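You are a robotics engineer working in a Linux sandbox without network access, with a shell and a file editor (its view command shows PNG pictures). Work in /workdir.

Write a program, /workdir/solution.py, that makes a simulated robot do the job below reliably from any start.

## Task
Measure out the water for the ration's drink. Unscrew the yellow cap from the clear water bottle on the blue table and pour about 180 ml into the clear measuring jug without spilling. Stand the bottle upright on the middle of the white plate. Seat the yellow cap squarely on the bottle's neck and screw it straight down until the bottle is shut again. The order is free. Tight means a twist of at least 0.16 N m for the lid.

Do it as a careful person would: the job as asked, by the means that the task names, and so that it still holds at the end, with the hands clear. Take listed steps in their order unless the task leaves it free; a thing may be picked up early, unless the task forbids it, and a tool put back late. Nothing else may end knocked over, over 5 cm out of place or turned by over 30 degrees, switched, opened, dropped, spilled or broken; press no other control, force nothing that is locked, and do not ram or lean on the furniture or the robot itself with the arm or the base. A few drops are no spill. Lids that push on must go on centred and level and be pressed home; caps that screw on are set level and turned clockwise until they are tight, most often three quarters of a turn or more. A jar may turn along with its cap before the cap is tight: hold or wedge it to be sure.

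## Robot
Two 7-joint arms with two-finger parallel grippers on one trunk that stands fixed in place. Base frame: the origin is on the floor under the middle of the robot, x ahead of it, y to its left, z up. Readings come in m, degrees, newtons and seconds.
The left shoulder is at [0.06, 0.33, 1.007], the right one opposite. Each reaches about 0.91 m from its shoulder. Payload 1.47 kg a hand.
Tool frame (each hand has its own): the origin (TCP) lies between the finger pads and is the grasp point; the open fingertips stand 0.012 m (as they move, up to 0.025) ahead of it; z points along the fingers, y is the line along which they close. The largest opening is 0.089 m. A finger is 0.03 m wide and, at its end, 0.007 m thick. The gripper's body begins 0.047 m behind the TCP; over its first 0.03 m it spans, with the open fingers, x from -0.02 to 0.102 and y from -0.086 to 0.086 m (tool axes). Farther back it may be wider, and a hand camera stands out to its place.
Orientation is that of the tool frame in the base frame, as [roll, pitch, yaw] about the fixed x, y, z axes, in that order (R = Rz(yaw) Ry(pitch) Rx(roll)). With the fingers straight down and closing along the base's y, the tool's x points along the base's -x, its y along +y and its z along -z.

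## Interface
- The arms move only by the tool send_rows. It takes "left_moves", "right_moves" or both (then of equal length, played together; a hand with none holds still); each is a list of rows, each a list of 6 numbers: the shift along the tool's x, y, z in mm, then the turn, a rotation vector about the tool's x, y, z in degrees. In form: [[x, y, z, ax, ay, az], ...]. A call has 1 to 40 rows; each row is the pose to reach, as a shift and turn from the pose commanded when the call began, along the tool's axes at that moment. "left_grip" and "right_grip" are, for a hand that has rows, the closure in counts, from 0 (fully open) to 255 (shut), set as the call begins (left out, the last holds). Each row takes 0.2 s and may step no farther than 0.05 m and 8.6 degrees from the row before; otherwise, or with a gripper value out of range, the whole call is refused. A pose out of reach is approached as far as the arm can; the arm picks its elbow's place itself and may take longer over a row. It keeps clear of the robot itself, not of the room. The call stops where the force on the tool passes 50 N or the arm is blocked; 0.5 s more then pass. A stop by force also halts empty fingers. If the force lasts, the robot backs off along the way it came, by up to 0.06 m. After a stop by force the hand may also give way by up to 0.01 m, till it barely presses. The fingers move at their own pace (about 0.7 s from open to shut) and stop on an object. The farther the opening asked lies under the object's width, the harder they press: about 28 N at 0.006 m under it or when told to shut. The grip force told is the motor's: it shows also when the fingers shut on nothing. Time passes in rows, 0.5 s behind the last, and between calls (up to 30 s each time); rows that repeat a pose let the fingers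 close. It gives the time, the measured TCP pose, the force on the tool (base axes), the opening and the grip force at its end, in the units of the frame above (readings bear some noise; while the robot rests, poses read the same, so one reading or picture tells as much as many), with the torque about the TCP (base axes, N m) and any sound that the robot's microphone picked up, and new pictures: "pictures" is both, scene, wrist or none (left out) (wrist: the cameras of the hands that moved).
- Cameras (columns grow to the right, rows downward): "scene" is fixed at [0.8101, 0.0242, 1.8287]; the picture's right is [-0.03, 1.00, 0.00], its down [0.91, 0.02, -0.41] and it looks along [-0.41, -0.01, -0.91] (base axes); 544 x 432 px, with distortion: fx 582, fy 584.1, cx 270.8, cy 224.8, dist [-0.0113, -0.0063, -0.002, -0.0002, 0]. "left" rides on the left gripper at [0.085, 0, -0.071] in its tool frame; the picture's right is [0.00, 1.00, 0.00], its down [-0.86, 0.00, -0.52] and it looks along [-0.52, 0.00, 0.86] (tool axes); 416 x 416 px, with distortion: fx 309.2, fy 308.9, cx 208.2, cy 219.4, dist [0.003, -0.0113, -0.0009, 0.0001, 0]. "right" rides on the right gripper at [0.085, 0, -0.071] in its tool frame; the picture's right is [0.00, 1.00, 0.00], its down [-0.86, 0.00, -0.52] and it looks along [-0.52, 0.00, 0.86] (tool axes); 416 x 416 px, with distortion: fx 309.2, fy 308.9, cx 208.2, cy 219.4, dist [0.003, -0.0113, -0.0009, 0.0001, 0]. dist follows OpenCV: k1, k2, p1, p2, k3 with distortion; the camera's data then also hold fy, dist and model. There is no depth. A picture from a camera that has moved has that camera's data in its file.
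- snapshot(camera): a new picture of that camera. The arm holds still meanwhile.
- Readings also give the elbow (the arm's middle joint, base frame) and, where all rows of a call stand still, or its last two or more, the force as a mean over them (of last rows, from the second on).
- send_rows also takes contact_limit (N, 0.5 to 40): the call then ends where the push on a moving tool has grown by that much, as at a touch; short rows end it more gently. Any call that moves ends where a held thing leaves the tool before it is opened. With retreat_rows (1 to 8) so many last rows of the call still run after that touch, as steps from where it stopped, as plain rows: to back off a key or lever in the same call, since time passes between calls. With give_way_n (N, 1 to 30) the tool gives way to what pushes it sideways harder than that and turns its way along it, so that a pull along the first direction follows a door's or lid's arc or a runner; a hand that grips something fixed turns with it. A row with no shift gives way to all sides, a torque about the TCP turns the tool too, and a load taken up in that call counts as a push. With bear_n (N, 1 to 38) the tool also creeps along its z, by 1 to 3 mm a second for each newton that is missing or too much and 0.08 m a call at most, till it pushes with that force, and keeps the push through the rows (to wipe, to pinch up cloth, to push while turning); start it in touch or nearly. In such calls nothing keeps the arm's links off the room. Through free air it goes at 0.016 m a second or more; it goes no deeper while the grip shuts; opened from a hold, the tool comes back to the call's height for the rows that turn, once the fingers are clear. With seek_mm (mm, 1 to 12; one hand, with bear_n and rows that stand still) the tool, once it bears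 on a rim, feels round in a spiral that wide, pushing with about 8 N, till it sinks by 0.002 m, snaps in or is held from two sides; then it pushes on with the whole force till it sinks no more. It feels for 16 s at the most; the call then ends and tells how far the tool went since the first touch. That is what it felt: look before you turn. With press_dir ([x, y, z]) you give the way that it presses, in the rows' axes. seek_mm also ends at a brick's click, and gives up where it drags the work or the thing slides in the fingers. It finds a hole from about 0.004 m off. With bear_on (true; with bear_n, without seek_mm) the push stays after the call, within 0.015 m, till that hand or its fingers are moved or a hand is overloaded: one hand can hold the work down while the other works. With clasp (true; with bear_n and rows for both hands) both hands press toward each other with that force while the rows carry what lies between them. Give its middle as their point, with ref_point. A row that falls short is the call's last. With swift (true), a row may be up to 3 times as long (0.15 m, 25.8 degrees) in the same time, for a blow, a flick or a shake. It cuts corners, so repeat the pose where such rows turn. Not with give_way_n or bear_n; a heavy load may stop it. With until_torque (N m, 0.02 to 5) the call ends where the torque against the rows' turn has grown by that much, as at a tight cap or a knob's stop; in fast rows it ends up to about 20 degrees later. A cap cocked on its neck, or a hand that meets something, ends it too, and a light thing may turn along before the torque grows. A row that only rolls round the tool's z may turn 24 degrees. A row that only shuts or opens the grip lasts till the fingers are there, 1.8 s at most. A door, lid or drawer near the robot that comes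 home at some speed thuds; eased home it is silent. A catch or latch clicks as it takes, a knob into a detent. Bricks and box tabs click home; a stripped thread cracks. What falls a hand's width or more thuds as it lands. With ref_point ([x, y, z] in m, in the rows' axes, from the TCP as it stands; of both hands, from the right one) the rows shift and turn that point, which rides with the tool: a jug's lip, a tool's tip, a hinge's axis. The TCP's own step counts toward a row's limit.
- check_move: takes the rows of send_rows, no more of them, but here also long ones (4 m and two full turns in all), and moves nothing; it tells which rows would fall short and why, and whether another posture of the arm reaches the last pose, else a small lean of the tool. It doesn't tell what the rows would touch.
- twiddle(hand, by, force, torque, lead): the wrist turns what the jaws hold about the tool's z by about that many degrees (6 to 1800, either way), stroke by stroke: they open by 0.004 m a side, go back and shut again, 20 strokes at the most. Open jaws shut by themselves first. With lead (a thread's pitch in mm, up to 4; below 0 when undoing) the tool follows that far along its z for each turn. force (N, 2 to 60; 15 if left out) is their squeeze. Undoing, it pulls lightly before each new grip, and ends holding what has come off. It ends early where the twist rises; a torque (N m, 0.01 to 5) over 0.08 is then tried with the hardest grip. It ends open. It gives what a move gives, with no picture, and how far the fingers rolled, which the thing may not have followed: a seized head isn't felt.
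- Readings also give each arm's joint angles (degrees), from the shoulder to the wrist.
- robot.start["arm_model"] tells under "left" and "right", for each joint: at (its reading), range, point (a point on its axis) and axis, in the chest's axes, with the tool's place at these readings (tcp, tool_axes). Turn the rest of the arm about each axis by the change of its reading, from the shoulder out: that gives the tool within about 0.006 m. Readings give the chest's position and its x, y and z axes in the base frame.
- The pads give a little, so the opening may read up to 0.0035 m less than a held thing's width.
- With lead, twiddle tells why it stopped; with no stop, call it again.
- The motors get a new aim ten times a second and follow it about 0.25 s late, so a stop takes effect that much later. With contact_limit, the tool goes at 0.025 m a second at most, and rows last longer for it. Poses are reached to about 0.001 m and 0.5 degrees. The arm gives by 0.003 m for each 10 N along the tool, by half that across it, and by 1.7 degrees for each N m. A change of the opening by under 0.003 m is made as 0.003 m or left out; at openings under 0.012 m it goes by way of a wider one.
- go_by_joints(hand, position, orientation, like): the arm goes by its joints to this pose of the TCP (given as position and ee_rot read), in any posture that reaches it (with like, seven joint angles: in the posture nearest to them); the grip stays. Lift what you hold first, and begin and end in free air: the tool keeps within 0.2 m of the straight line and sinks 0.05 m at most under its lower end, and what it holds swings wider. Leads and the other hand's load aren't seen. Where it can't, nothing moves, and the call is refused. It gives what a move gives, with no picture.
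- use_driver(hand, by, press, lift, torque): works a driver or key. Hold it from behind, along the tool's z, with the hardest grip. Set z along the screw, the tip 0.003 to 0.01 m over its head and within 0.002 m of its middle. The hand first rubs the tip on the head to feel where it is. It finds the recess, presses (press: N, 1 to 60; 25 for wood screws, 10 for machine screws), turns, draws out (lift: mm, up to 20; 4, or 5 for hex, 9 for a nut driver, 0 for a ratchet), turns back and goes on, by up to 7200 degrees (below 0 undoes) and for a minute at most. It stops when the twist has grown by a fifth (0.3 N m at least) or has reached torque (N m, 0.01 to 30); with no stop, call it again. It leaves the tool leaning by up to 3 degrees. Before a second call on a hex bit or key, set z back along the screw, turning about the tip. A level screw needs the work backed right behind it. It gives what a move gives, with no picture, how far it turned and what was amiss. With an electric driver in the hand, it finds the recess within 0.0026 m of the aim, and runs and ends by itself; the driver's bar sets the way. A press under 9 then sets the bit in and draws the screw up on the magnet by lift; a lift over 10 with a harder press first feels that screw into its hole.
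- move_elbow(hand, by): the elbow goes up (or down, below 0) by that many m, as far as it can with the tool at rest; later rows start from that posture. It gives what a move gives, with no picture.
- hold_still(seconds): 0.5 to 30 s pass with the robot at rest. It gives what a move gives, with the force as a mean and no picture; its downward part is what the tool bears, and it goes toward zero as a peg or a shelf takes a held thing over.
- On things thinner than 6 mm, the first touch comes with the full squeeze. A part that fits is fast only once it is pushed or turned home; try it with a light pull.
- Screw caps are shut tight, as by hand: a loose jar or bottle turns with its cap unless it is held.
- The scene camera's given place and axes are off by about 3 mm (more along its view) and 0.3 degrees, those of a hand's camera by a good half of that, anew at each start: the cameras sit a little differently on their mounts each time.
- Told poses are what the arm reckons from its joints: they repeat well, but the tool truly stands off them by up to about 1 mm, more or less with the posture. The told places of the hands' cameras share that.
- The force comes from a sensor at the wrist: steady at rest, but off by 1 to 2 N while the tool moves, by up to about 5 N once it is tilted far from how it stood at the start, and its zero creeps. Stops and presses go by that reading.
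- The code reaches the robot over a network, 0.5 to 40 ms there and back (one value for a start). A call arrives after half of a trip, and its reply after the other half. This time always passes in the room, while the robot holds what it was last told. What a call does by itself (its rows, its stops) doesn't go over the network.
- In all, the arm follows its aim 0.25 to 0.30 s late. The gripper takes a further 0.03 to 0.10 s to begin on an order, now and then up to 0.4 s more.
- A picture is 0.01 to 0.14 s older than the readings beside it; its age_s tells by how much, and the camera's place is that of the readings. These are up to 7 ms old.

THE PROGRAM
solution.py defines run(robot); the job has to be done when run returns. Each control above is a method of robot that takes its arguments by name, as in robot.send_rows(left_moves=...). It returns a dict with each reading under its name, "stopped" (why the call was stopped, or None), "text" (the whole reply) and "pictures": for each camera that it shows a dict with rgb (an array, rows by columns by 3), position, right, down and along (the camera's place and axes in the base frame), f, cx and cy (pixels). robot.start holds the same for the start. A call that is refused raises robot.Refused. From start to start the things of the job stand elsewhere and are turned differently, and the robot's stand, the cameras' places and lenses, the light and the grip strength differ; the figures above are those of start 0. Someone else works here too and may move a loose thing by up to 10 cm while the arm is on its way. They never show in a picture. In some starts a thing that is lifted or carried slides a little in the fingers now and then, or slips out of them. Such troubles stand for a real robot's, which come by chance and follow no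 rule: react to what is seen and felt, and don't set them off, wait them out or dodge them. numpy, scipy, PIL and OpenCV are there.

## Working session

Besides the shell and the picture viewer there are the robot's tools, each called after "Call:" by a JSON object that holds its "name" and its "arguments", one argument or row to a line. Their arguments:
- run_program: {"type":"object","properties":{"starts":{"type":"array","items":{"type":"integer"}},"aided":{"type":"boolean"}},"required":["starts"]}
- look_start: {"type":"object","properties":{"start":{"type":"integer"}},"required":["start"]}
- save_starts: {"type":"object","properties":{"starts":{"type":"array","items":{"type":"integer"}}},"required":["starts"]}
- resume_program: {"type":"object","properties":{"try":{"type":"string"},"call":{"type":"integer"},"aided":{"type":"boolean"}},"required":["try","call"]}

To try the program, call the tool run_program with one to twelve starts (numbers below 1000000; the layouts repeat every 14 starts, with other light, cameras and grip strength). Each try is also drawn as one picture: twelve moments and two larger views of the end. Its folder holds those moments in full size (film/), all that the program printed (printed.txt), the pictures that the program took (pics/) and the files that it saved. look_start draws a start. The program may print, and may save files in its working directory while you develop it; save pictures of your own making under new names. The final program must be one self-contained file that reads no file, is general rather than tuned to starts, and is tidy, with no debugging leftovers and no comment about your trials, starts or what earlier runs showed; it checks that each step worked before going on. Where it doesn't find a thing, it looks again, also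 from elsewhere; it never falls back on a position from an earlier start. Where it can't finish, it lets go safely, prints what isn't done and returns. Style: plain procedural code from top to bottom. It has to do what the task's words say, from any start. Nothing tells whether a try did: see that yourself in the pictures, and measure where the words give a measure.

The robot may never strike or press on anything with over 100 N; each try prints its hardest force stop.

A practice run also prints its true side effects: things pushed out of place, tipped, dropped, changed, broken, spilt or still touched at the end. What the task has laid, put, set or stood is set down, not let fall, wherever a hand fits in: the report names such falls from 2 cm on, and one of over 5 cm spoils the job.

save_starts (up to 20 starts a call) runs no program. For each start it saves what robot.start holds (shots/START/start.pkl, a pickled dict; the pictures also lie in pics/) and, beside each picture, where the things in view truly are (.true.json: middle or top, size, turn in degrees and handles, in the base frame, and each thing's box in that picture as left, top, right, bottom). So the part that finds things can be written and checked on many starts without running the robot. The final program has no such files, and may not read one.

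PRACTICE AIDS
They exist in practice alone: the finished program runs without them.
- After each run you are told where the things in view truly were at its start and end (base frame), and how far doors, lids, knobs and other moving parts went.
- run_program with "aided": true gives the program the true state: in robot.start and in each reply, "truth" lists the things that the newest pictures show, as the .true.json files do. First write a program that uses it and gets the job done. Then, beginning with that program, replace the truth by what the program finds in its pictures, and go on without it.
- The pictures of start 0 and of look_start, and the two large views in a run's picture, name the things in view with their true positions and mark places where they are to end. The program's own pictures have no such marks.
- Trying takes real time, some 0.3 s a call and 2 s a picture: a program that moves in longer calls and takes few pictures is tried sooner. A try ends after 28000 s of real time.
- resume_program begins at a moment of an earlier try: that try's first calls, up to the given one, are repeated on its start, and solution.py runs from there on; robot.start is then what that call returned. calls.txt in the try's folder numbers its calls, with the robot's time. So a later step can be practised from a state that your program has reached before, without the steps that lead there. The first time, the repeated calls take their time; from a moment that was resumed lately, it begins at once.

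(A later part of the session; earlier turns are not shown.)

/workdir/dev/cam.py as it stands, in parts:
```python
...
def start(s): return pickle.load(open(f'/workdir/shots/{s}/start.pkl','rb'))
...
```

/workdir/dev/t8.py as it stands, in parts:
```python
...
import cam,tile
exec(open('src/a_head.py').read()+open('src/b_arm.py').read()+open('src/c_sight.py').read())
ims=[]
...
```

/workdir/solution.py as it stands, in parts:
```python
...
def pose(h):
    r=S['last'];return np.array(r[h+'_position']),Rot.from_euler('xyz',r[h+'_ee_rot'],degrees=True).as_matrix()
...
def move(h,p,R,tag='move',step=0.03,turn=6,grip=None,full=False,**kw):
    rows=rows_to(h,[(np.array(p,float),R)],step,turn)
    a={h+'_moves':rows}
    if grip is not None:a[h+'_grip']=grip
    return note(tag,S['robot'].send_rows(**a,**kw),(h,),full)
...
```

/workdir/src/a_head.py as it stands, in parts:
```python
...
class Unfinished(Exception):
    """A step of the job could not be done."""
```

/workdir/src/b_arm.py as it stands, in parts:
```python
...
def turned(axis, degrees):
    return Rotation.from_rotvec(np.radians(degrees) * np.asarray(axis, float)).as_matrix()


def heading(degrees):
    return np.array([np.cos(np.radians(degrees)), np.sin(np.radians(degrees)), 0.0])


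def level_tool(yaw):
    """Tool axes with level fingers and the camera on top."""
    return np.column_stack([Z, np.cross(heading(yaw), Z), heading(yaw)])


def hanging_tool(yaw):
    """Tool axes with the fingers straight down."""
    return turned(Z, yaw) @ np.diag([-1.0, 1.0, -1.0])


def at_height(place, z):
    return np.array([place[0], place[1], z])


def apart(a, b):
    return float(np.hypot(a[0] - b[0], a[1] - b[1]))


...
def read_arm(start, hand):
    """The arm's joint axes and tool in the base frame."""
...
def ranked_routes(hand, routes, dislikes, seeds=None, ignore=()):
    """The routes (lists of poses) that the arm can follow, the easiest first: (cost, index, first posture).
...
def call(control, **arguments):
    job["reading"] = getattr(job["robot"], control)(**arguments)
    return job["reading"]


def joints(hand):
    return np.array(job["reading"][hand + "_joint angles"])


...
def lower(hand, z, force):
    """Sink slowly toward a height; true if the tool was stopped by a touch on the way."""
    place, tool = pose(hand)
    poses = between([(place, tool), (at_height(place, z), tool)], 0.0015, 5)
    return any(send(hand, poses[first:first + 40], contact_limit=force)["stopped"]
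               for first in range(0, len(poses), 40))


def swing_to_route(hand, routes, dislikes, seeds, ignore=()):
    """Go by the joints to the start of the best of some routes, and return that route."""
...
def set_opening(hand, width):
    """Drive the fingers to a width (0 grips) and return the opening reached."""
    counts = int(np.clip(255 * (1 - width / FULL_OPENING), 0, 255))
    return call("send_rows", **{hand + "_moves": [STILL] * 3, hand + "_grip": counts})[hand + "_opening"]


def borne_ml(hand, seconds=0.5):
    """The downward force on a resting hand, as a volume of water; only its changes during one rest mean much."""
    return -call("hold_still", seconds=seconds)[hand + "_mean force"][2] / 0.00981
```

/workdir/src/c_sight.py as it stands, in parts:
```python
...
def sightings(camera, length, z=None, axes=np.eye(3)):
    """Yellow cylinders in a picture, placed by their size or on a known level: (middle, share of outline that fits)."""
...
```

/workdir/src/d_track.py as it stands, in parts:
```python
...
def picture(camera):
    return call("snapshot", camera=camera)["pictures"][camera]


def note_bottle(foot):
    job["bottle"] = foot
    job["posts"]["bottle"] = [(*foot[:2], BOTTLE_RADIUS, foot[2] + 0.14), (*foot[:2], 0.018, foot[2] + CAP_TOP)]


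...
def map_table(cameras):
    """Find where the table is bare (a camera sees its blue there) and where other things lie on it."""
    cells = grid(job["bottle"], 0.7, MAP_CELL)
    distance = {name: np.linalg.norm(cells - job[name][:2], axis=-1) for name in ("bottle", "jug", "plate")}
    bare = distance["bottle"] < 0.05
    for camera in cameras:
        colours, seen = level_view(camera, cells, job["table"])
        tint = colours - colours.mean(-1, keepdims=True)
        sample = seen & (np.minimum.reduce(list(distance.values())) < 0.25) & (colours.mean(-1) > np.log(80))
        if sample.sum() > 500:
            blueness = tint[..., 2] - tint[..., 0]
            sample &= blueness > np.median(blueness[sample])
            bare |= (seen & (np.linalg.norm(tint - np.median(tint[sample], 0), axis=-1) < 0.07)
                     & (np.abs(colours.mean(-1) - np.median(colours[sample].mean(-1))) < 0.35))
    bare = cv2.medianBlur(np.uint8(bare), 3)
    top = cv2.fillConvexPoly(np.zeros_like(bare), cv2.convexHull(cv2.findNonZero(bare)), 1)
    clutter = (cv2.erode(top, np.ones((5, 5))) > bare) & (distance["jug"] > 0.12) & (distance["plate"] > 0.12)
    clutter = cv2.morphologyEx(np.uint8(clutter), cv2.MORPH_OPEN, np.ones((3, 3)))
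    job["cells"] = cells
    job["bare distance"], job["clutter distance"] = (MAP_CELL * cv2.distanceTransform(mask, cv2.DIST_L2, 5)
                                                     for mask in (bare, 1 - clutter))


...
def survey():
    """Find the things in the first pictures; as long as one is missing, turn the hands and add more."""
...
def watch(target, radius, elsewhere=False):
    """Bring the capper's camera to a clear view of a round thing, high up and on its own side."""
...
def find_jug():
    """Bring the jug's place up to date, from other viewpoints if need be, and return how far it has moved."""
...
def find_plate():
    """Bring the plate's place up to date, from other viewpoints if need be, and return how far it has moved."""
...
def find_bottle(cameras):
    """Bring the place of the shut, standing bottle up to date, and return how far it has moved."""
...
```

View /workdir/dev/v.png

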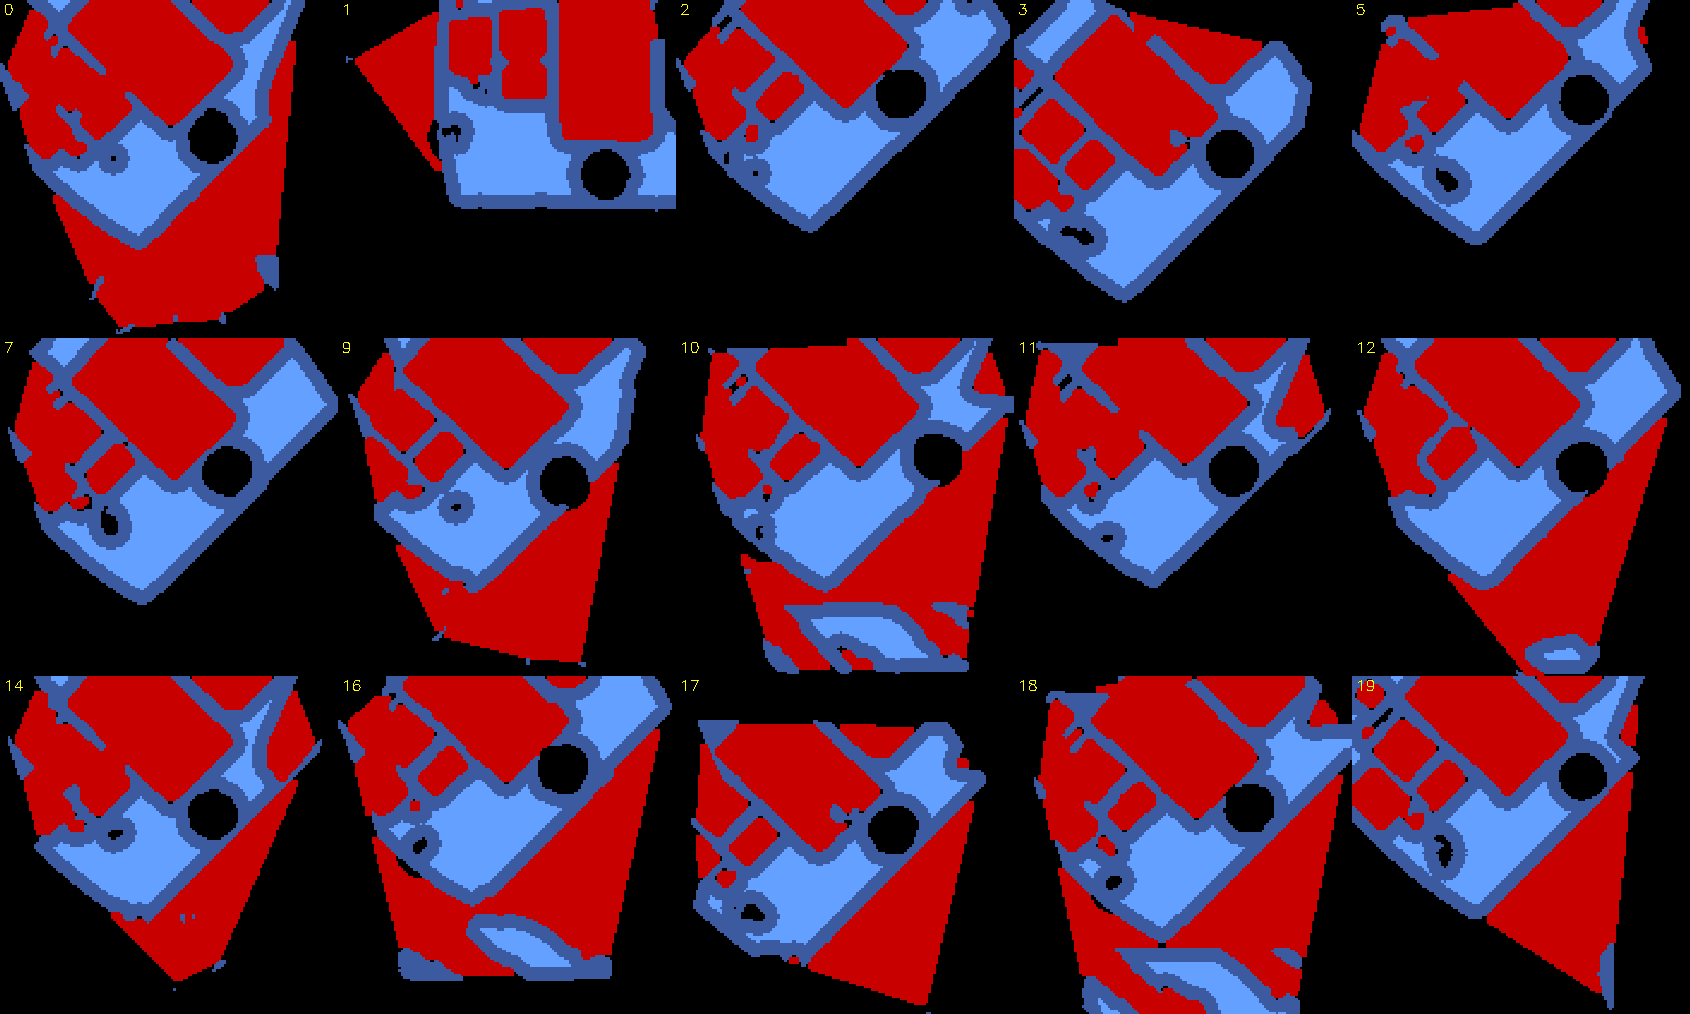

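```bash
cd /workdir; python3 - <<'E'
s=open('src/d_track.py').read()
s=s.replace('''    bare = cv2.medianBlur(np.uint8(bare), 3)
''','''    regions = cv2.connectedComponents(cv2.medianBlur(np.uint8(bare), 3), connectivity=4)[1]
    bare = np.uint8(regions == regions[len(cells) // 2, len(cells) // 2])
''')
open('src/d_track.py','w').write(s)
E
cat > src/e_steps.py <<'E'


# ---------------------------------------------------------------- handling the bottle

def side_yaws(place):
    """Headings for the holder's level fingers at a place, and how much each one is disliked."""
    outward = place - job["arms"][HOLDER]["points"][1]
    offsets = np.arange(-60, 61, 10.0)
    return np.degrees(np.arctan2(outward[1], outward[0])) + 30 + offsets, np.abs(offsets) / 40


def grasp_route(yaw):
    """From high behind the bottle, forward at the height of its slim shoulder, then down round its body."""
    return [(job["bottle"] + height * Z - back * heading(yaw), level_tool(yaw)) for back, height in
            ((0.15, 0.3), (0.15, 0.16), (0.07, 0.15), (0, 0.145), (0, GRASP_HEIGHT))]


def grip_bottle():
    if not 0.052 < set_opening(HOLDER, 0) < 2 * BOTTLE_RADIUS + 0.003:
        raise Unfinished("the fingers did not close on the bottle")
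    job["carrying"] = True
    job["posts"].pop("bottle", None)


def release_bottle():
    set_opening(HOLDER, FULL_OPENING)
    job["carrying"] = False
    note_bottle(job["bottle"])


def take_bottle():
    """Grasp the shut bottle from the side, looking again at each stage of the approach."""
    set_opening(HOLDER, FULL_OPENING)
    for _ in range(4):
        yaws, dislikes = side_yaws(job["bottle"])
        route = swing_to_route(HOLDER, [grasp_route(yaw) for yaw in yaws], dislikes, SIDE_POSTURES, ("bottle",))
        yaw = np.degrees(np.arctan2(route[0][1][1, 2], route[0][1][0, 2]))
        for stage in range(1, 5):
            if find_bottle([HOLDER, CAPPER] if stage < 3 else [HOLDER]) > 0.025 or (stage < 3 and find_jug() > 0.025):
                move(HOLDER, route[stage - 1::-1])
                break
            move(HOLDER, grasp_route(yaw)[stage:stage + 1], step=0.015)
        else:
            grip_bottle()
            return
    raise Unfinished("the bottle did not stay where it was seen")


def carry(routes, dislikes):
    """Carry the upright bottle to the start of the best of some routes, as low as is safe; return that route."""
    place, tool = pose(HOLDER)
    ways = []
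    for height in (0.045, JUG_HEIGHT + 0.03):
        z = job["table"] + GRASP_HEIGHT + height
        ways += [[(at_height(place, z), tool), (at_height(route[0][0], z), route[0][1])] + route for route in routes]
    ranked = ranked_routes(HOLDER, ways, np.concatenate([dislikes, np.add(dislikes, 0.7)]))
    if not ranked:
        raise Unfinished("there is no free way to carry the bottle")
    way = ways[ranked[0][1]]
    move(HOLDER, way[:3], step=0.015, turn=4)
    return way[2:]


def set_down(z):
    """Lower the held bottle until it stands on a surface at about this height."""
    if not lower(HOLDER, z + GRASP_HEIGHT - 0.015, 3):
        raise Unfinished("the bottle met nothing to stand on")
    job["bottle"] = at_height(pose(HOLDER)[0], z)


def work_spots():
    """Bare spots near the bottle's last stand where the capper can work from above, and the dislike of each."""
    spots = [at_height(cell, job["table"]) for cell in job["cells"][::4, ::4][job["bare distance"][::4, ::4] > 0.065]]
    spots = [spot for spot in spots if apart(spot, job["jug"]) > 0.16 and apart(spot, job["plate"]) > 0.15]
    spots = [job["bottle"]] * (apart(job["bottle"], job["jug"]) > 0.12) + spots
    dislikes = [4 * apart(spot, job["bottle"]) + 0.5 * (spot is not job["bottle"]) for spot in spots]
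    routes = [[(spot + height * Z, hanging_tool(0)) for height in (0.31, CAP_TOP)] for spot in spots]
    best = {}
    for cost, index, _ in ranked_routes(CAPPER, routes, dislikes, TOP_POSTURES, ("bottle", "other arm")):
        best.setdefault(index, cost)
    if not best:
        raise Unfinished("there is no spot on the table that both hands reach")
    return [(spots[index], cost) for index, cost in best.items()][:8]


def stand_for_work():
    """Stand the held bottle on the table within the capper's reach."""
    spots = work_spots()
    if spots[0][0] is job["bottle"] and np.linalg.norm(pose(HOLDER)[0] - job["bottle"] - GRASP_HEIGHT * Z) < 0.015:
        return
    routes, dislikes = [], []
    for spot, cost in spots:
        yaws, yaw_dislikes = side_yaws(spot)
        routes += [[(spot + (GRASP_HEIGHT + height) * Z, level_tool(yaw)) for height in (0.03, 0)] for yaw in yaws]
        dislikes += list(cost + yaw_dislikes)
    carry(routes, dislikes)
    set_down(job["table"])


def weigh_bottle():
    """The standing bottle's weight as a volume of water: the load that goes when it is let go just off the table."""
    place, tool = pose(HOLDER)
    move(HOLDER, [(place + 0.003 * Z, tool)])
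    held = borne_ml(HOLDER)
    release_bottle()
    weight = held - borne_ml(HOLDER)
    move(HOLDER, [(job["bottle"] + GRASP_HEIGHT * Z, tool)])
    grip_bottle()
    return weight


# ---------------------------------------------------------------- the cap

def centre_over_neck(length, height):
    """Bring the capper over a yellow part of the neck; two looks from opposite sides cancel the camera's offset."""
    hover, level = (job["bottle"] + (CAP_TOP + above) * Z for above in (0.08, 0.009))
    routes = [[(hover, hanging_tool(yaw + share * turn)) for share in (0, 0.5, 1)] + [(level, hanging_tool(yaw + turn))]
              for yaw in range(0, 360, 30) for turn in (-180, 180)]
    route = swing_to_route(CAPPER, routes, np.zeros(len(routes)), TOP_POSTURES, ("bottle",))
    seen = []
    for stages in (route[:1], route[1:3]):
        move(CAPPER, stages, turn=8)
        found = [(share, middle) for middle, share in sightings(picture(CAPPER), length, job["bottle"][2] + height)
                 if share > 0.4 and apart(middle, job["bottle"]) < 0.03]
        if not found:
            raise Unfinished("the bottle's neck is not seen from above")
        seen.append(max(found, key=lambda sighting: sighting[0])[1])
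    job["bottle"] = at_height(np.mean(seen, 0), job["bottle"][2])
    return route[-1][1]


def feel_cap_top(tool):
    """The height of the cap's top, felt with the shut fingertips."""
    set_opening(CAPPER, 0)
    above = job["bottle"] + (CAP_TOP + SHUT_TIPS_AHEAD + 0.015) * Z
    move(CAPPER, [(at_height(above, pose(CAPPER)[0][2]), tool), (above, tool)])
    if not lower(CAPPER, above[2] - 0.03, 3):
        raise Unfinished("the cap was not felt")
    top = pose(CAPPER)[0][2] - SHUT_TIPS_AHEAD
    move(CAPPER, [(above, tool)])
    set_opening(CAPPER, 0.06)
    return top


def leave_neck():
    place, tool = pose(CAPPER)
    move(CAPPER, [(place + 0.015 * Z, tool)], step=0.005)
    move(CAPPER, [(place + 0.09 * Z, tool)])


def unscrew():
    tool = centre_over_neck(YELLOW_LENGTH, YELLOW_MIDDLE)
    job["table"], job["table doubt"] = feel_cap_top(tool) - CAP_TOP, 0.002
    job["bottle"][2] = job["table"]
    move(CAPPER, [(job["bottle"] + (CAP_TOP + 0.009) * Z, tool)], step=0.01)
    if abs(set_opening(CAPPER, 0) - 2 * CAP_RADIUS) > 0.004:
        raise Unfinished("the fingers did not close on the cap")
    for _ in range(3):
        if "come off" in str(call("twiddle", hand=CAPPER, by=-900, force=30, lead=-THREAD_PITCH_MM)["stopped"]):
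            leave_neck()
            return
    raise Unfinished("the cap did not come off")


def screw_on():
    tool = centre_over_neck(RING_LENGTH, RING_MIDDLE)
    shut = job["bottle"] + (CAP_TOP + 0.009) * Z
    move(CAPPER, [(at_height(shut, pose(CAPPER)[0][2]), tool), (shut + 0.025 * Z, tool)])
    if not lower(CAPPER, shut[2] - 0.004, 4):
        raise Unfinished("the cap did not meet the neck")
    call("send_rows", **{CAPPER + "_moves": [STILL] * 3}, bear_n=5)
    reading = call("twiddle", hand=CAPPER, by=720, force=30, lead=THREAD_PITCH_MM, torque=1.5 * TIGHT_TORQUE)
    set_opening(CAPPER, 0.06)
    move(CAPPER, [(shut + 0.04 * Z, pose(CAPPER)[1])])
    top = feel_cap_top(pose(CAPPER)[1])
    leave_neck()
    if "torque" not in str(reading["stopped"]) or abs(top - job["table"] - CAP_TOP) > 0.001:
        raise Unfinished("the cap is not screwed tight")


# ---------------------------------------------------------------- pouring

def pouring_pose(yaw, tilt):
    """The holder's pose with the bottle tilted toward the jug, its mouth coming over the jug's middle."""
    height = np.interp(tilt, (0, 30, 70, 92, 115), (0.115, 0.1, 0.055, 0.055, 0.095))
    return job["jug"] + (JUG_HEIGHT + height) * Z - 0.14 * level_tool(yaw)[:, 1], level_tool(yaw) @ turned(Z, tilt)


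def tilt_bottle(yaw, start, end):
    tilts = np.linspace(start, end, int(abs(end - start) // 4) + 2)[1:]
    move(HOLDER, [pouring_pose(yaw, tilt) for tilt in tilts], turn=6)


def bring_to_jug():
    """Carry the open bottle to the jug's side and return the heading of the fingers there."""
    watch(job["jug"] + JUG_HEIGHT * Z, JUG_RADIUS)
    find_jug()
    for _ in range(4):
        yaws, dislikes = side_yaws(job["jug"])
        route = carry([[pouring_pose(yaw, tilt) for tilt in (0, 30, 70, 92, 110)] for yaw in yaws], dislikes)
        if find_jug() < 0.015:
            return np.degrees(np.arctan2(route[0][1][1, 2], route[0][1][0, 2]))
    raise Unfinished("the jug did not stay where it was seen")


# ---------------------------------------------------------------- the plate

def stand_on_plate():
    watch(job["plate"] + PLATE_HEIGHT * Z, PLATE_RADIUS)
    find_plate()
    for _ in range(4):
        yaws, dislikes = side_yaws(job["plate"])
        level = job["plate"] + (PLATE_FLOOR + GRASP_HEIGHT) * Z
        route = carry([[(level + height * Z - back * heading(yaw), level_tool(yaw)) for back, height in
                        ((0, 0.036), (0, 0), (0.08, 0), (0.12, 0.08))] for yaw in yaws], dislikes)
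        if find_plate() < 0.008:
            break
    set_down(job["table"] + PLATE_FLOOR)
    release_bottle()
    move(HOLDER, route[2:], step=0.012)
    find_bottle([HOLDER])
E
cat > src/z_run.py <<'E'


def run(robot):
    job.update(robot=robot, reading=robot.start, carrying=False, posts={},
               arms={hand: read_arm(robot.start, hand) for hand in (HOLDER, CAPPER)})
    survey()
    watch(job["jug"] + JUG_HEIGHT * Z, JUG_RADIUS)
    find_jug()
    take_bottle()
    stand_for_work()
    unscrew()
    before = weigh_bottle()
    yaw = bring_to_jug()
    pour(yaw, before)
    stand_for_work()
    after = weigh_bottle()
    print("weighed", before, after, "poured", before - after)
    screw_on()
    stand_on_plate()
E
cat > dev/log.py <<'E'


# ======== development logging (not part of the final program)
import pickle as _pk, time as _tm
np.set_printoptions(precision=4, suppress=True, linewidth=200)
_truth = {}; _log = open("log.txt", "w"); _calls = []
def LOG(*a):
    print(*a, file=_log, flush=True)
_call0 = call
def call(control, **k):
    r = _call0(control, **k)
    _calls.append((control, k, {a: b for a, b in r.items() if a not in ("pictures", "text")}))
    for t in r.get("truth") or []:
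        old = _truth.get(t["name"])
        if t["name"] in ("measuring jug", "side plate") and old and apart(old["centre"], t["centre"]) > 0.003:
            LOG("   !! TRUE MOVE", t["name"], old["centre"], t["centre"], "call", len(_calls)); print("MOVED", t["name"], len(_calls))
        _truth[t["name"]] = t
    if control == "snapshot" and r.get("truth"):
        names = [t["name"] for t in r["truth"]]
        for n, h in (("water bottle", HOLDER), ("lid", CAPPER)):
            if n in names:
                t = _truth[n]; p, R = pose(h); d = R.T @ (np.array(t["centre"]) - p)
                LOG("      true", n, t["centre"], "tilt", t["tilt"], "inhand", np.round(d * 1000) if np.linalg.norm(d) < 0.06 else "")
    if r.get("stopped") or r.get("sound") or control == "twiddle":
        h = k.get("hand") or ("left" if "left_moves" in k else "right")
        LOG("   call", len(_calls), control, h, "t", r["time_s"], "STOP", r.get("stopped"), "| sound", r.get("sound"), r[h + "_position"], r[h + "_contact_force"], r[h + "_moment"], r[h + "_opening"], r.get("fingers rolled"))
    return r
def _tru(name):
    t = _truth.get({"bottle": "water bottle", "jug": "measuring jug", "plate": "side plate"}[name])
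    if not t: return None
    p = at_height(t["centre"], t["foot_top_z"][0])
    return p - 0.0135 * heading(t["yaw"]) if name == "jug" else p
def _wrap(name, things=(), result=False):
    f = globals().get(name)
    if f is None: return
    def g(*a, **k):
        if not result: LOG(">", name, "call", len(_calls), "t", job["reading"].get("time_s"))
        t0 = _tm.process_time()
        out = f(*a, **k)
        s = " ".join(f"{n} {job[n]} err {np.round((job[n] - _tru(n)) * 1000, 1) if _tru(n) is not None else ''}" for n in things if n in job)
        if result: LOG("     ", name, out if not isinstance(out, list) else [o for o in out if o[1] > 0.3])
        else: LOG("<", name, out if isinstance(out, (float, int, bool, np.floating)) else "", s, "cpu", round(_tm.process_time() - t0, 1), "L", np.round(joints("left")), "R", np.round(joints("right")))
        return out
    globals()[name] = g
_wrap("survey", ("bottle", "jug", "plate")); _wrap("find_jug", ("jug",)); _wrap("find_plate", ("plate",)); _wrap("find_bottle", ("bottle",))
_wrap("centre_over_neck", ("bottle",))
for _n in ("watch", "take_bottle", "carry", "set_down", "stand_for_work", "weigh_bottle", "feel_cap_top", "unscrew", "screw_on", "bring_to_jug", "pour", "stand_on_plate", "seat_cap", "pick_up_cap"): _wrap(_n)
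for _n in ("spot_jug", "spot_plate", "sightings"): _wrap(_n, result=True)
_run0 = run
def run(robot):
    for t in robot.start.get("truth") or []: _truth[t["name"]] = t
    try: _run0(robot)
    except Exception as e:
        import traceback; LOG(traceback.format_exc()); print("FAILED", repr(e), "call", len(_calls))
        for c in ("scene", "left", "right"): picture(c)
    finally:
        _pk.dump(_calls, open("calls.pkl", "wb")); print("calls", len(_calls), "time", job["reading"].get("time_s"))
E
cat > dev/pour_probe.py <<'E'


def pour(yaw, weight):
    tilt, out = 0.0, 0.0
    goal = float(np.interp(weight, (250, 400, 520), (80, 66, 45)))
    tilt_bottle(yaw, 0, goal); tilt = goal; find_jug()
    first = None
    while tilt < 108:
        rest = [borne_ml(HOLDER) for _ in range(3)]
        while rest[-3] - rest[-1] > 3 and len(rest) < 10 and out + rest[0] - rest[-1] < 150: rest.append(borne_ml(HOLDER))
        out += 1.25 * max(rest[0] - rest[-1], 0)
        LOG("   tilt", tilt, np.round(rest, 1), round(out))
        if out > 170: break
        tilt_bottle(yaw, tilt, tilt + 3); tilt += 3
    picture(CAPPER)
    tilt_bottle(yaw, tilt, 0)
E
cat > dev/build.sh <<'E'
cd /workdir; cat src/*.py "$@" > solution.py; python3 -m py_compile solution.py
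E
sh dev/build.sh dev/pour_probe.py dev/log.py
```

```text
(no output)
```

Call:
{"name": "run_program", "arguments": {
  "starts": [0],
  "aided": true
}}

```text
start 0: the program crashed; ended at 4 s after 4 calls; force stops 0; side effects: none; picture: runs/008_start0/film.png
truly, at the start (base frame, m): water bottle middle [0.52, -0.004, 0.856], turned 85.0 degrees; measuring jug middle [0.545, 0.195, 0.822], turned -82.0 degrees; side plate middle [0.644, -0.185, 0.76], turned -137.0 degrees; lid middle [0.52, -0.004, 0.96], turned 85.0 degrees
truly, at the end (base frame, m): water bottle middle [0.52, -0.004, 0.856], turned 85.0 degrees; measuring jug middle [0.545, 0.195, 0.822], turned -82.0 degrees; side plate middle [0.644, -0.185, 0.76], turned -137.0 degrees; lid middle [0.52, -0.004, 0.96], turned 85.0 degrees; dial middle [0.587, 0.375, 0.798], turned to 0.0 degrees (shut 0.0, open 355.0)
truly, parts that move: dial turns from 0 (shut) to 355 (open) degrees: 0 at the start, 0 to 0 on the way, 0 at the end
FAILED KeyError('right_ee_rot') call 3
calls 4 time None
Traceback (most recent call last):
  File "solution.py", line 897, in run
    try: _run0(robot)
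         ~~~~~^^^^^^^
  File "solution.py", line 818, in run
    find_jug()
    ~~~~~~~~^^
  File "solution.py", line 884, in g
    out = f(*a, **k)
  File "solution.py", line 556, in find_jug
    score, foot, handle = spot_jug(picture(CAPPER), job["jug"], 0.05 + 0.04 * attempt)
                                   ~~~~~~~^^^^^^^^
  File "solution.py", line 456, in picture
    return call("snapshot", camera=camera)["pictures"][camera]
           ~~~~^^^^^^^^^^^^^^^^^^^^^^^^^^^
  File "solution.py", line 867, in call
    t = _truth[n]; p, R = pose(h); d = R.T @ (np.array(t["centre"]) - p)
                          ~~~~^^^
  File "solution.py", line 248, in pose
    tool = Rotation.from_euler("xyz", reading[hand + "_ee_rot"], degrees=True).as_matrix()
                                      ~~~~~~~^^^^^^^^^^^^^^^^^^
KeyError: 'right_ee_rot'

During handling of the above exception, another exception occurred:

Traceback (most recent call last):
  File "solution.py", line 900, in run
    for c in ("scene", "left", "right"): picture(c)
                                         ~~~~~~~^^^
  File "solution.py", line 456, in picture
    return call("snapshot", camera=camera)["pictures"][camera]
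           ~~~~^^^^^^^^^^^^^^^^^^^^^^^^^^^
  File "solution.py", line 867, in call
    t = _truth[n]; p, R = pose(h); d = R.T @ (np.array(t["centre"]) - p)
                          ~~~~^^^
  File "solution.py", line 248, in pose
    tool = Rotation.from_euler("xyz", reading[hand + "_ee_rot"], degrees=True).as_matrix()
                                      ~~~~~~~^^^^^^^^^^^^^^^^^^
KeyError: 'right_ee_rot'
```

```bash
cd /workdir; python3 - <<'E'
s=open('src/b_arm.py').read()
s=s.replace('''    job["reading"] = getattr(job["robot"], control)(**arguments)
    return job["reading"]''','''    reply = getattr(job["robot"], control)(**arguments)
    job["reading"] = {**job["reading"], **reply}
    return reply''')
open('src/b_arm.py','w').write(s)
E
sh dev/build.sh dev/pour_probe.py dev/log.py; wc -l src/*
```

```text
   48 src/a_head.py
  256 src/b_arm.py
  128 src/c_sight.py
  158 src/d_track.py
  221 src/e_steps.py
   19 src/z_run.py
  830 total
```

Call:
{"name": "run_program", "arguments": {
  "starts": [0],
  "aided": true
}}

```text
start 0: the program ran to its end; ended at 184 s after 124 calls; force stops 0; side effects: water bottle is still touched; water bottle/cap is still touched; picture: runs/009_start0/film.png
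truly, at the start (base frame, m): water bottle middle [0.52, -0.004, 0.856], turned 85.0 degrees; measuring jug middle [0.545, 0.195, 0.822], turned -82.0 degrees; side plate middle [0.644, -0.185, 0.76], turned -137.0 degrees; lid middle [0.52, -0.004, 0.96], turned 85.0 degrees
truly, at the end (base frame, m): water bottle middle [0.519, -0.002, 0.857], turned 112.0 degrees; measuring jug middle [0.55, 0.274, 0.822], turned -81.0 degrees; side plate middle [0.644, -0.185, 0.76], turned -137.0 degrees; lid middle [0.519, -0.003, 1.031], turned -154.0 degrees; pouch stand middle [0.743, 0.261, 0.8], turned 135.0 degrees; dial middle [0.587, 0.375, 0.798], turned to 0.0 degrees (shut 0.0, open 355.0); kitchen timer middle [0.587, 0.375, 0.767], turned -45.0 degrees
truly, parts that move: dial turns from 0 (shut) to 355 (open) degrees: 0 at the start, 0 to 0 on the way, 0 at the end; kitchen scale tare button slides from 0 (shut) to 2 (open) mm: -0 at the start, -0 to -0 on the way, -0 at the end
MOVED measuring jug 46
weighed 258.9194699286443 45.87155963302753 poured 213.04791029561676
FAILED Unfinished("the bottle's neck is not seen from above") call 121
calls 124 time 184.3
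```

```bash
cd /workdir; ls runs/009_start0 runs/009_start0/pics | tr '\n' ' '; cut -c1-250 runs/009_start0/log.txt | sed 's/np.float64//g; s/array//g'
```

```text
runs/009_start0: calls.pkl calls.txt film film.png log.txt pics printed.txt solution.py  runs/009_start0/pics: 000_left.json 000_left.png 000_right.json 000_right.png 000_scene.json 000_scene.png 004_left.json 004_left.png 017_right.json 017_right.png 018_left.json 018_left.png 019_left.json 019_left.png 021_right.json 021_right.png 022_left.json 022_left.png 023_scene.json 023_scene.png 024_left.json 024_left.png 026_right.json 026_right.png 028_right.json 028_right.png 036_left.json 036_left.png 039_left.json 039_left.png 062_left.json 062_left.png 065_left.json 065_left.png 067_left.json 067_left.png 124_left.json 124_left.png 140_left.json 140_left.png 142_left.json 142_left.png 143_scene.json 143_scene.png 144_left.json 144_left.png 145_right.json 145_right.png > survey call 0 t 0.0
      sightings [(([ 0.5047, -0.0036,  0.92  ]), (1.0))]
      sightings [(([0.5586, 0.0199, 0.9099]), (0.5416666666666666))]
      sightings [(([ 0.5165, -0.0043,  0.9586]), (1.0))]
      spot_plate (0.8669753074645996, ([ 0.6369, -0.1824,  0.7524]))
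      spot_plate (0.9893189668655396, ([ 0.6444, -0.1839,  0.7524]))
      spot_plate (0.6760454177856445, ([ 0.6414, -0.1839,  0.7524]))
      spot_jug (0.8082889318466187, ([0.5409, 0.2106, 0.7524]), 280)
      spot_jug (0.4964781701564789, ([ 0.5604, -0.1854,  0.7524]), 260)
      spot_jug (0.7640098929405212, ([0.5379, 0.2106, 0.7524]), 280)
< survey  bottle [ 0.5169 -0.0039  0.7524] err [-3.1  0.1  2.4] jug [0.5409 0.2106 0.7524] err [-2.2  2.3  2.4] plate [ 0.6444 -0.1839  0.7524] err [0.4 1.1 2.4] cpu 2.5 L [  55.  -19.  -18.   90.   -6.  109. -144.] R [  63.  -26.  -23.  106.  -10.  
> watch call 0 t 0.0
< watch   cpu 0.2 L [  20.    8.   -6.   70.    2.  104. -151.] R [  63.  -26.  -23.  106.  -10.   98. -139.]
> find_jug call 2 t 5.6
      true water bottle [0.52, -0.004, 0.856] tilt 0 inhand 
      true lid [0.52, -0.004, 0.96] tilt 0 inhand 
      spot_jug (0.8463295698165894, ([0.5394, 0.2091, 0.7524]), 280)
< find_jug 0.0021213203435596836 jug [0.5394 0.2091 0.7524] err [-3.7  0.8  2.4] cpu 0.3 L [  20.    8.   -6.   70.    2.  104. -151.] R [  63.  -26.  -23.  106.  -10.   98. -139.]
> take_bottle call 3 t 5.6
> find_bottle call 13 t 17.5
      true water bottle [0.52, -0.004, 0.856] tilt 0 inhand 
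      true lid [0.52, -0.004, 0.96] tilt 0 inhand 
      sightings [(([0.5214, 0.0005, 0.9529]), (0.9166666666666666))]
      true water bottle [0.52, -0.004, 0.856] tilt 0 inhand 
      true lid [0.52, -0.004, 0.96] tilt 0 inhand 
      sightings []
< find_bottle 0.0036975540239944744 bottle [ 0.5202 -0.0021  0.7501] err [0.2 1.9 0.1] cpu 0.1 L [  20.    8.   -6.   69.    2.  104. -151.] R [-120.   36.  124.  154.   96.   47. -144.]
> find_jug call 15 t 17.5
      true water bottle [0.52, -0.004, 0.856] tilt 0 inhand 
      true lid [0.52, -0.004, 0.96] tilt 0 inhand 
      spot_jug (0.8525632619857788, ([0.5409, 0.2091, 0.7524]), 280)
< find_jug 0.0014999999999999458 jug [0.5409 0.2091 0.7524] err [-2.2  0.8  2.4] cpu 0.2 L [  20.    8.   -6.   69.    2.  104. -151.] R [-120.   36.  124.  154.   96.   47. -144.]
> find_bottle call 17 t 20.3
      true water bottle [0.52, -0.004, 0.856] tilt 0 inhand 
      true lid [0.52, -0.004, 0.96] tilt 0 inhand 
      sightings [(([0.5252, 0.0085, 0.952 ]), (1.0))]
      true water bottle [0.52, -0.004, 0.856] tilt 0 inhand 
      true lid [0.52, -0.004, 0.96] tilt 0 inhand 
      sightings []
      true water bottle [0.52, -0.004, 0.856] tilt 0 inhand 
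      true lid [0.52, -0.004, 0.96] tilt 0 inhand 
      sightings [(([ 0.5041, -0.0037,  0.9187]), (1.0))]
< find_bottle 0.002696080141385189 bottle [0.5209 0.0005 0.7484] err [ 0.9  4.5 -1.6] cpu 0.1 L [  20.    8.   -6.   69.    2.  104. -151.] R [ -73.   26.   68.  152.  100.   63. -168.]
> find_jug call 20 t 20.3
      true water bottle [0.52, -0.004, 0.856] tilt 0 inhand 
      true lid [0.52, -0.004, 0.96] tilt 0 inhand 
      spot_jug (0.8461453914642334, ([0.5394, 0.2091, 0.7524]), 280)
< find_jug 0.0015000000000000568 jug [0.5394 0.2091 0.7524] err [-3.7  0.8  2.4] cpu 0.2 L [  20.    8.   -6.   69.    2.  104. -151.] R [ -73.   26.   68.  152.  100.   63. -168.]
> find_bottle call 22 t 22.4
      true water bottle [0.52, -0.004, 0.856] tilt 0 inhand 
      true lid [0.52, -0.004, 0.96] tilt 0 inhand 
      sightings [(([0.5233, 0.0057, 0.953 ]), (0.9791666666666666))]
< find_bottle 0.005611283061088072 bottle [0.5233 0.0056 0.7474] err [ 3.3  9.6 -2.6] cpu 0.0 L [  20.    8.   -6.   69.    2.  104. -151.] R [ -50.   33.   59.  143.  113.   57. -175.]
> find_bottle call 24 t 24.2
      true water bottle [0.52, -0.004, 0.856] tilt 0 inhand [-35.   0. -10.]
      true lid [0.52, -0.004, 0.96] tilt 0 inhand 
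      sightings [(([0.5221, 0.0018, 0.9534]), (0.9375))]
< find_bottle 0.003934756145415484 bottle [0.5221 0.0018 0.7477] err [ 2.1  5.8 -2.3] cpu 0.1 L [  20.    8.   -6.   69.    2.  104. -151.] R [ -24.   33.   44.  133.  124.   59. -175.]
< take_bottle   cpu 0.9 L [  20.    8.   -6.   69.    2.  104. -151.] R [  -3.   35.   21.  131.  127.   72. -175.]
> stand_for_work call 27 t 27.2
< stand_for_work   cpu 0.1 L [  20.    8.   -6.   69.    2.  104. -151.] R [  -3.   35.   21.  131.  127.   72. -175.]
> unscrew call 27 t 27.2
> centre_over_neck call 27 t 27.2
      true water bottle [0.519, -0.003, 0.856] tilt 0 inhand [19. -0. -6.]
      true lid [0.519, -0.003, 0.96] tilt 0 inhand 
      sightings [(([ 0.52  , -0.0041,  0.9534]), (0.9791666666666666))]
      true water bottle [0.519, -0.003, 0.856] tilt 0 inhand [19. -0. -6.]
      true lid [0.519, -0.003, 0.96] tilt 0 inhand 
      sightings [(([ 0.5177, -0.0024,  0.9534]), (0.9791666666666666))]
< centre_over_neck  bottle [ 0.5189 -0.0033  0.7477] err [-0.1 -0.3 -2.3] cpu 0.2 L [ 45.  18. -12.  82.   4.  81.  33.] R [  -3.   35.   21.  131.  127.   72. -175.]
> feel_cap_top call 33 t 37.2
   call 36 send_rows left t 43.3 STOP stopped in row 13 (left hand): the force on the tool changed by as much as was asked; the commanded pose now lies on the row's line, as far along as the tool got | sound None [0.5196, -0.004, 0.9908] [-0.3, 0.3, 
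< feel_cap_top 0.9658  cpu 0.0 L [ 45.  18. -11.  88.   4.  74.  33.] R [  -3.   35.   21.  131.  127.   72. -175.]
   call 41 twiddle left t 78.5 STOP it has come off its thread and is still held | sound None [0.5188, -0.0022, 0.983] [0.0, 0.0, 0.0] [0.01, 0.01, 0.0] 0.0312 -311.0
< unscrew   cpu 0.3 L [ 51.  20. -19.  75.   7.  86. 162.] R [  -3.   35.   21.  131.  127.   72. -175.]
> weigh_bottle call 43 t 81.2
   !! TRUE MOVE measuring jug [0.545, 0.195, 0.822] [0.55, 0.274, 0.822] call 46
< weigh_bottle 258.9194699286443  cpu 0.0 L [ 51.  20. -19.  75.   7.  86. 162.] R [  -3.   35.   20.  132.  126.   72. -175.]
> bring_to_jug call 49 t 87.6
> watch call 49 t 87.6
< watch   cpu 0.1 L [ 32.   9. -21.  69.   2. 104. 146.] R [  -3.   35.   20.  132.  126.   72. -175.]
> find_jug call 51 t 90.5
      true water bottle [0.519, -0.002, 0.856] tilt 0 inhand [18. -0.  1.]
      true lid [0.528, 0.219, 1.174] tilt 2 inhand [-0. -0. 15.]
      spot_jug (0.8318294286727905, ([0.5454, 0.2901, 0.7493]), 280)
< find_jug 0.0812219182240853 jug [0.5454 0.2901 0.7493] err [-2.5  2.8 -0.7] cpu 0.2 L [ 32.   9. -21.  69.   2. 104. 146.] R [  -3.   35.   20.  132.  126.   72. -175.]
> carry call 52 t 90.5
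< carry   cpu 0.1 L [ 32.   9. -21.  69.   2. 104. 146.] R [  21.   31.   34.  105.  120.   46. -152.]
> find_jug call 53 t 98.1
      true water bottle [0.405, 0.286, 1.026] tilt 0 inhand [18.  0.  1.]
      true lid [0.528, 0.22, 1.174] tilt 2 inhand [ 0.  0. 15.]
      spot_jug (0.8295936584472656, ([0.5454, 0.2901, 0.7493]), 280)
< find_jug 0.0 jug [0.5454 0.2901 0.7493] err [-2.5  2.8 -0.7] cpu 0.2 L [ 32.   9. -21.  69.   2. 104. 146.] R [  21.   31.   34.  105.  120.   46. -152.]
< bring_to_jug 91.94413899193621  cpu 0.6 L [ 32.   9. -21.  69.   2. 104. 146.] R [  21.   31.   34.  105.  120.   46. -152.]
> pour call 54 t 98.1
> find_jug call 55 t 102.9
      true water bottle [0.424, 0.287, 0.951] tilt 79 inhand [19.  0.  2.]
      true lid [0.528, 0.22, 1.174] tilt 2 inhand [ 0.  0. 15.]
      spot_jug (0.7222113013267517, ([0.5454, 0.2901, 0.7493]), 280)
< find_jug 0.0 jug [0.5454 0.2901 0.7493] err [-2.5  2.8 -0.7] cpu 0.2 L [ 32.   9. -21.  69.   2. 104. 146.] R [ 14.  42.  43. 104. 118.  44. -82.]
   tilt 79.1675161399932 [202.9 201.8 201.8] 1
   tilt 82.1675161399932 [186.5 186.5 186.5] 1
   tilt 85.1675161399932 [200.8 199.8 199.8] 3
   tilt 88.1675161399932 [184.5 170.2 162.1 156.  150.9 150.9 144.8 142.7 142.7] 55
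   tilt 91.1675161399932 [134.6 121.3 114.2 111.1 105.  100.9  99.9  96.8  95.8  96.8] 102
   tilt 94.1675161399932 [101.9  88.7  79.5  74.4  69.3  65.2  63.2  63.2] 150
   tilt 97.1675161399932 [69.3 61.2 55. ] 168
   tilt 100.1675161399932 [15.3  8.2  4.1] 182
      true water bottle [0.423, 0.287, 0.958] tilt 100 inhand [19.  1.  1.]
      true lid [0.528, 0.22, 1.174] tilt 2 inhand [ 0.  0. 15.]
< pour   cpu 0.5 L [ 32.   9. -21.  69.   2. 104. 146.] R [  21.   31.   34.  105.  120.   46. -151.]
> stand_for_work call 107 t 156.4
> carry call 107 t 156.4
< carry   cpu 0.3 L [ 32.   9. -21.  69.   2. 104. 146.] R [  -7.   41.   19.  113.   87.   78. -153.]
> set_down call 108 t 163.8
   call 109 send_rows right t 168.6 STOP stopped in row 22 (right hand): the force on the tool changed by as much as was asked; the commanded pose now lies on the row's line, as far along as the tool got | sound None [0.5188, -0.0038, 0.8378] [0.3, 0
< set_down   cpu 0.0 L [ 32.   9. -21.  69.   2. 104. 146.] R [  -6.   45.   19.  111.   86.   77. -155.]
< stand_for_work   cpu 0.5 L [ 32.   9. -21.  69.   2. 104. 146.] R [  -6.   45.   19.  111.   86.   77. -155.]
> weigh_bottle call 109 t 168.6
< weigh_bottle 45.87155963302753  cpu 0.0 L [ 32.   9. -21.  69.   2. 104. 146.] R [  -6.   45.   19.  111.   86.   77. -155.]
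> screw_on call 115 t 175.1
> centre_over_neck call 115 t 175.1
      true water bottle [0.519, -0.002, 0.856] tilt 0 inhand [19.  0.  1.]
      true lid [0.519, -0.003, 1.032] tilt 0 inhand [-1. -0. 15.]
      sightings [(([ 0.5178, -0.0023,  0.9468]), (0.6458333333333334))]
      true water bottle [0.519, -0.002, 0.857] tilt 0 inhand [20.  0.  1.]
      true lid [0.519, -0.003, 1.031] tilt 0 inhand [-0. -1. 15.]
      sightings []
Traceback (most recent call last):
  File "solution.py", line 898, in run
    try: _run0(robot)
         ~~~~~^^^^^^^
  File "solution.py", line 829, in run
    screw_on()
    ~~~~~~~~^^
  File "solution.py", line 885, in g
    out = f(*a, **k)
  File "solution.py", line 756, in screw_on
    tool = centre_over_neck(RING_LENGTH, RING_MIDDLE)
  File "solution.py", line 885, in g
    out = f(*a, **k)
  File "solution.py", line 716, in centre_over_neck
    raise Unfinished("the bottle's neck is not seen from above")
<run_path>.Unfinished: the bottle's neck is not seen from above

      true water bottle [0.519, -0.002, 0.857] tilt 0 inhand [20.  0.  1.]
      true lid [0.519, -0.003, 1.031] tilt 0 inhand [-0. -1. 15.]
      true water bottle [0.519, -0.002, 0.857] tilt 0 inhand [20.  0.  1.]
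      true lid [0.519, -0.003, 1.031] tilt 0 inhand [-0. -1. 15.]
      true water bottle [0.519, -0.002, 0.857] tilt 0 inhand [20.  0.  1.]
      true lid [0.519, -0.003, 1.031] tilt 0 inhand [-0. -1. 15.]
```

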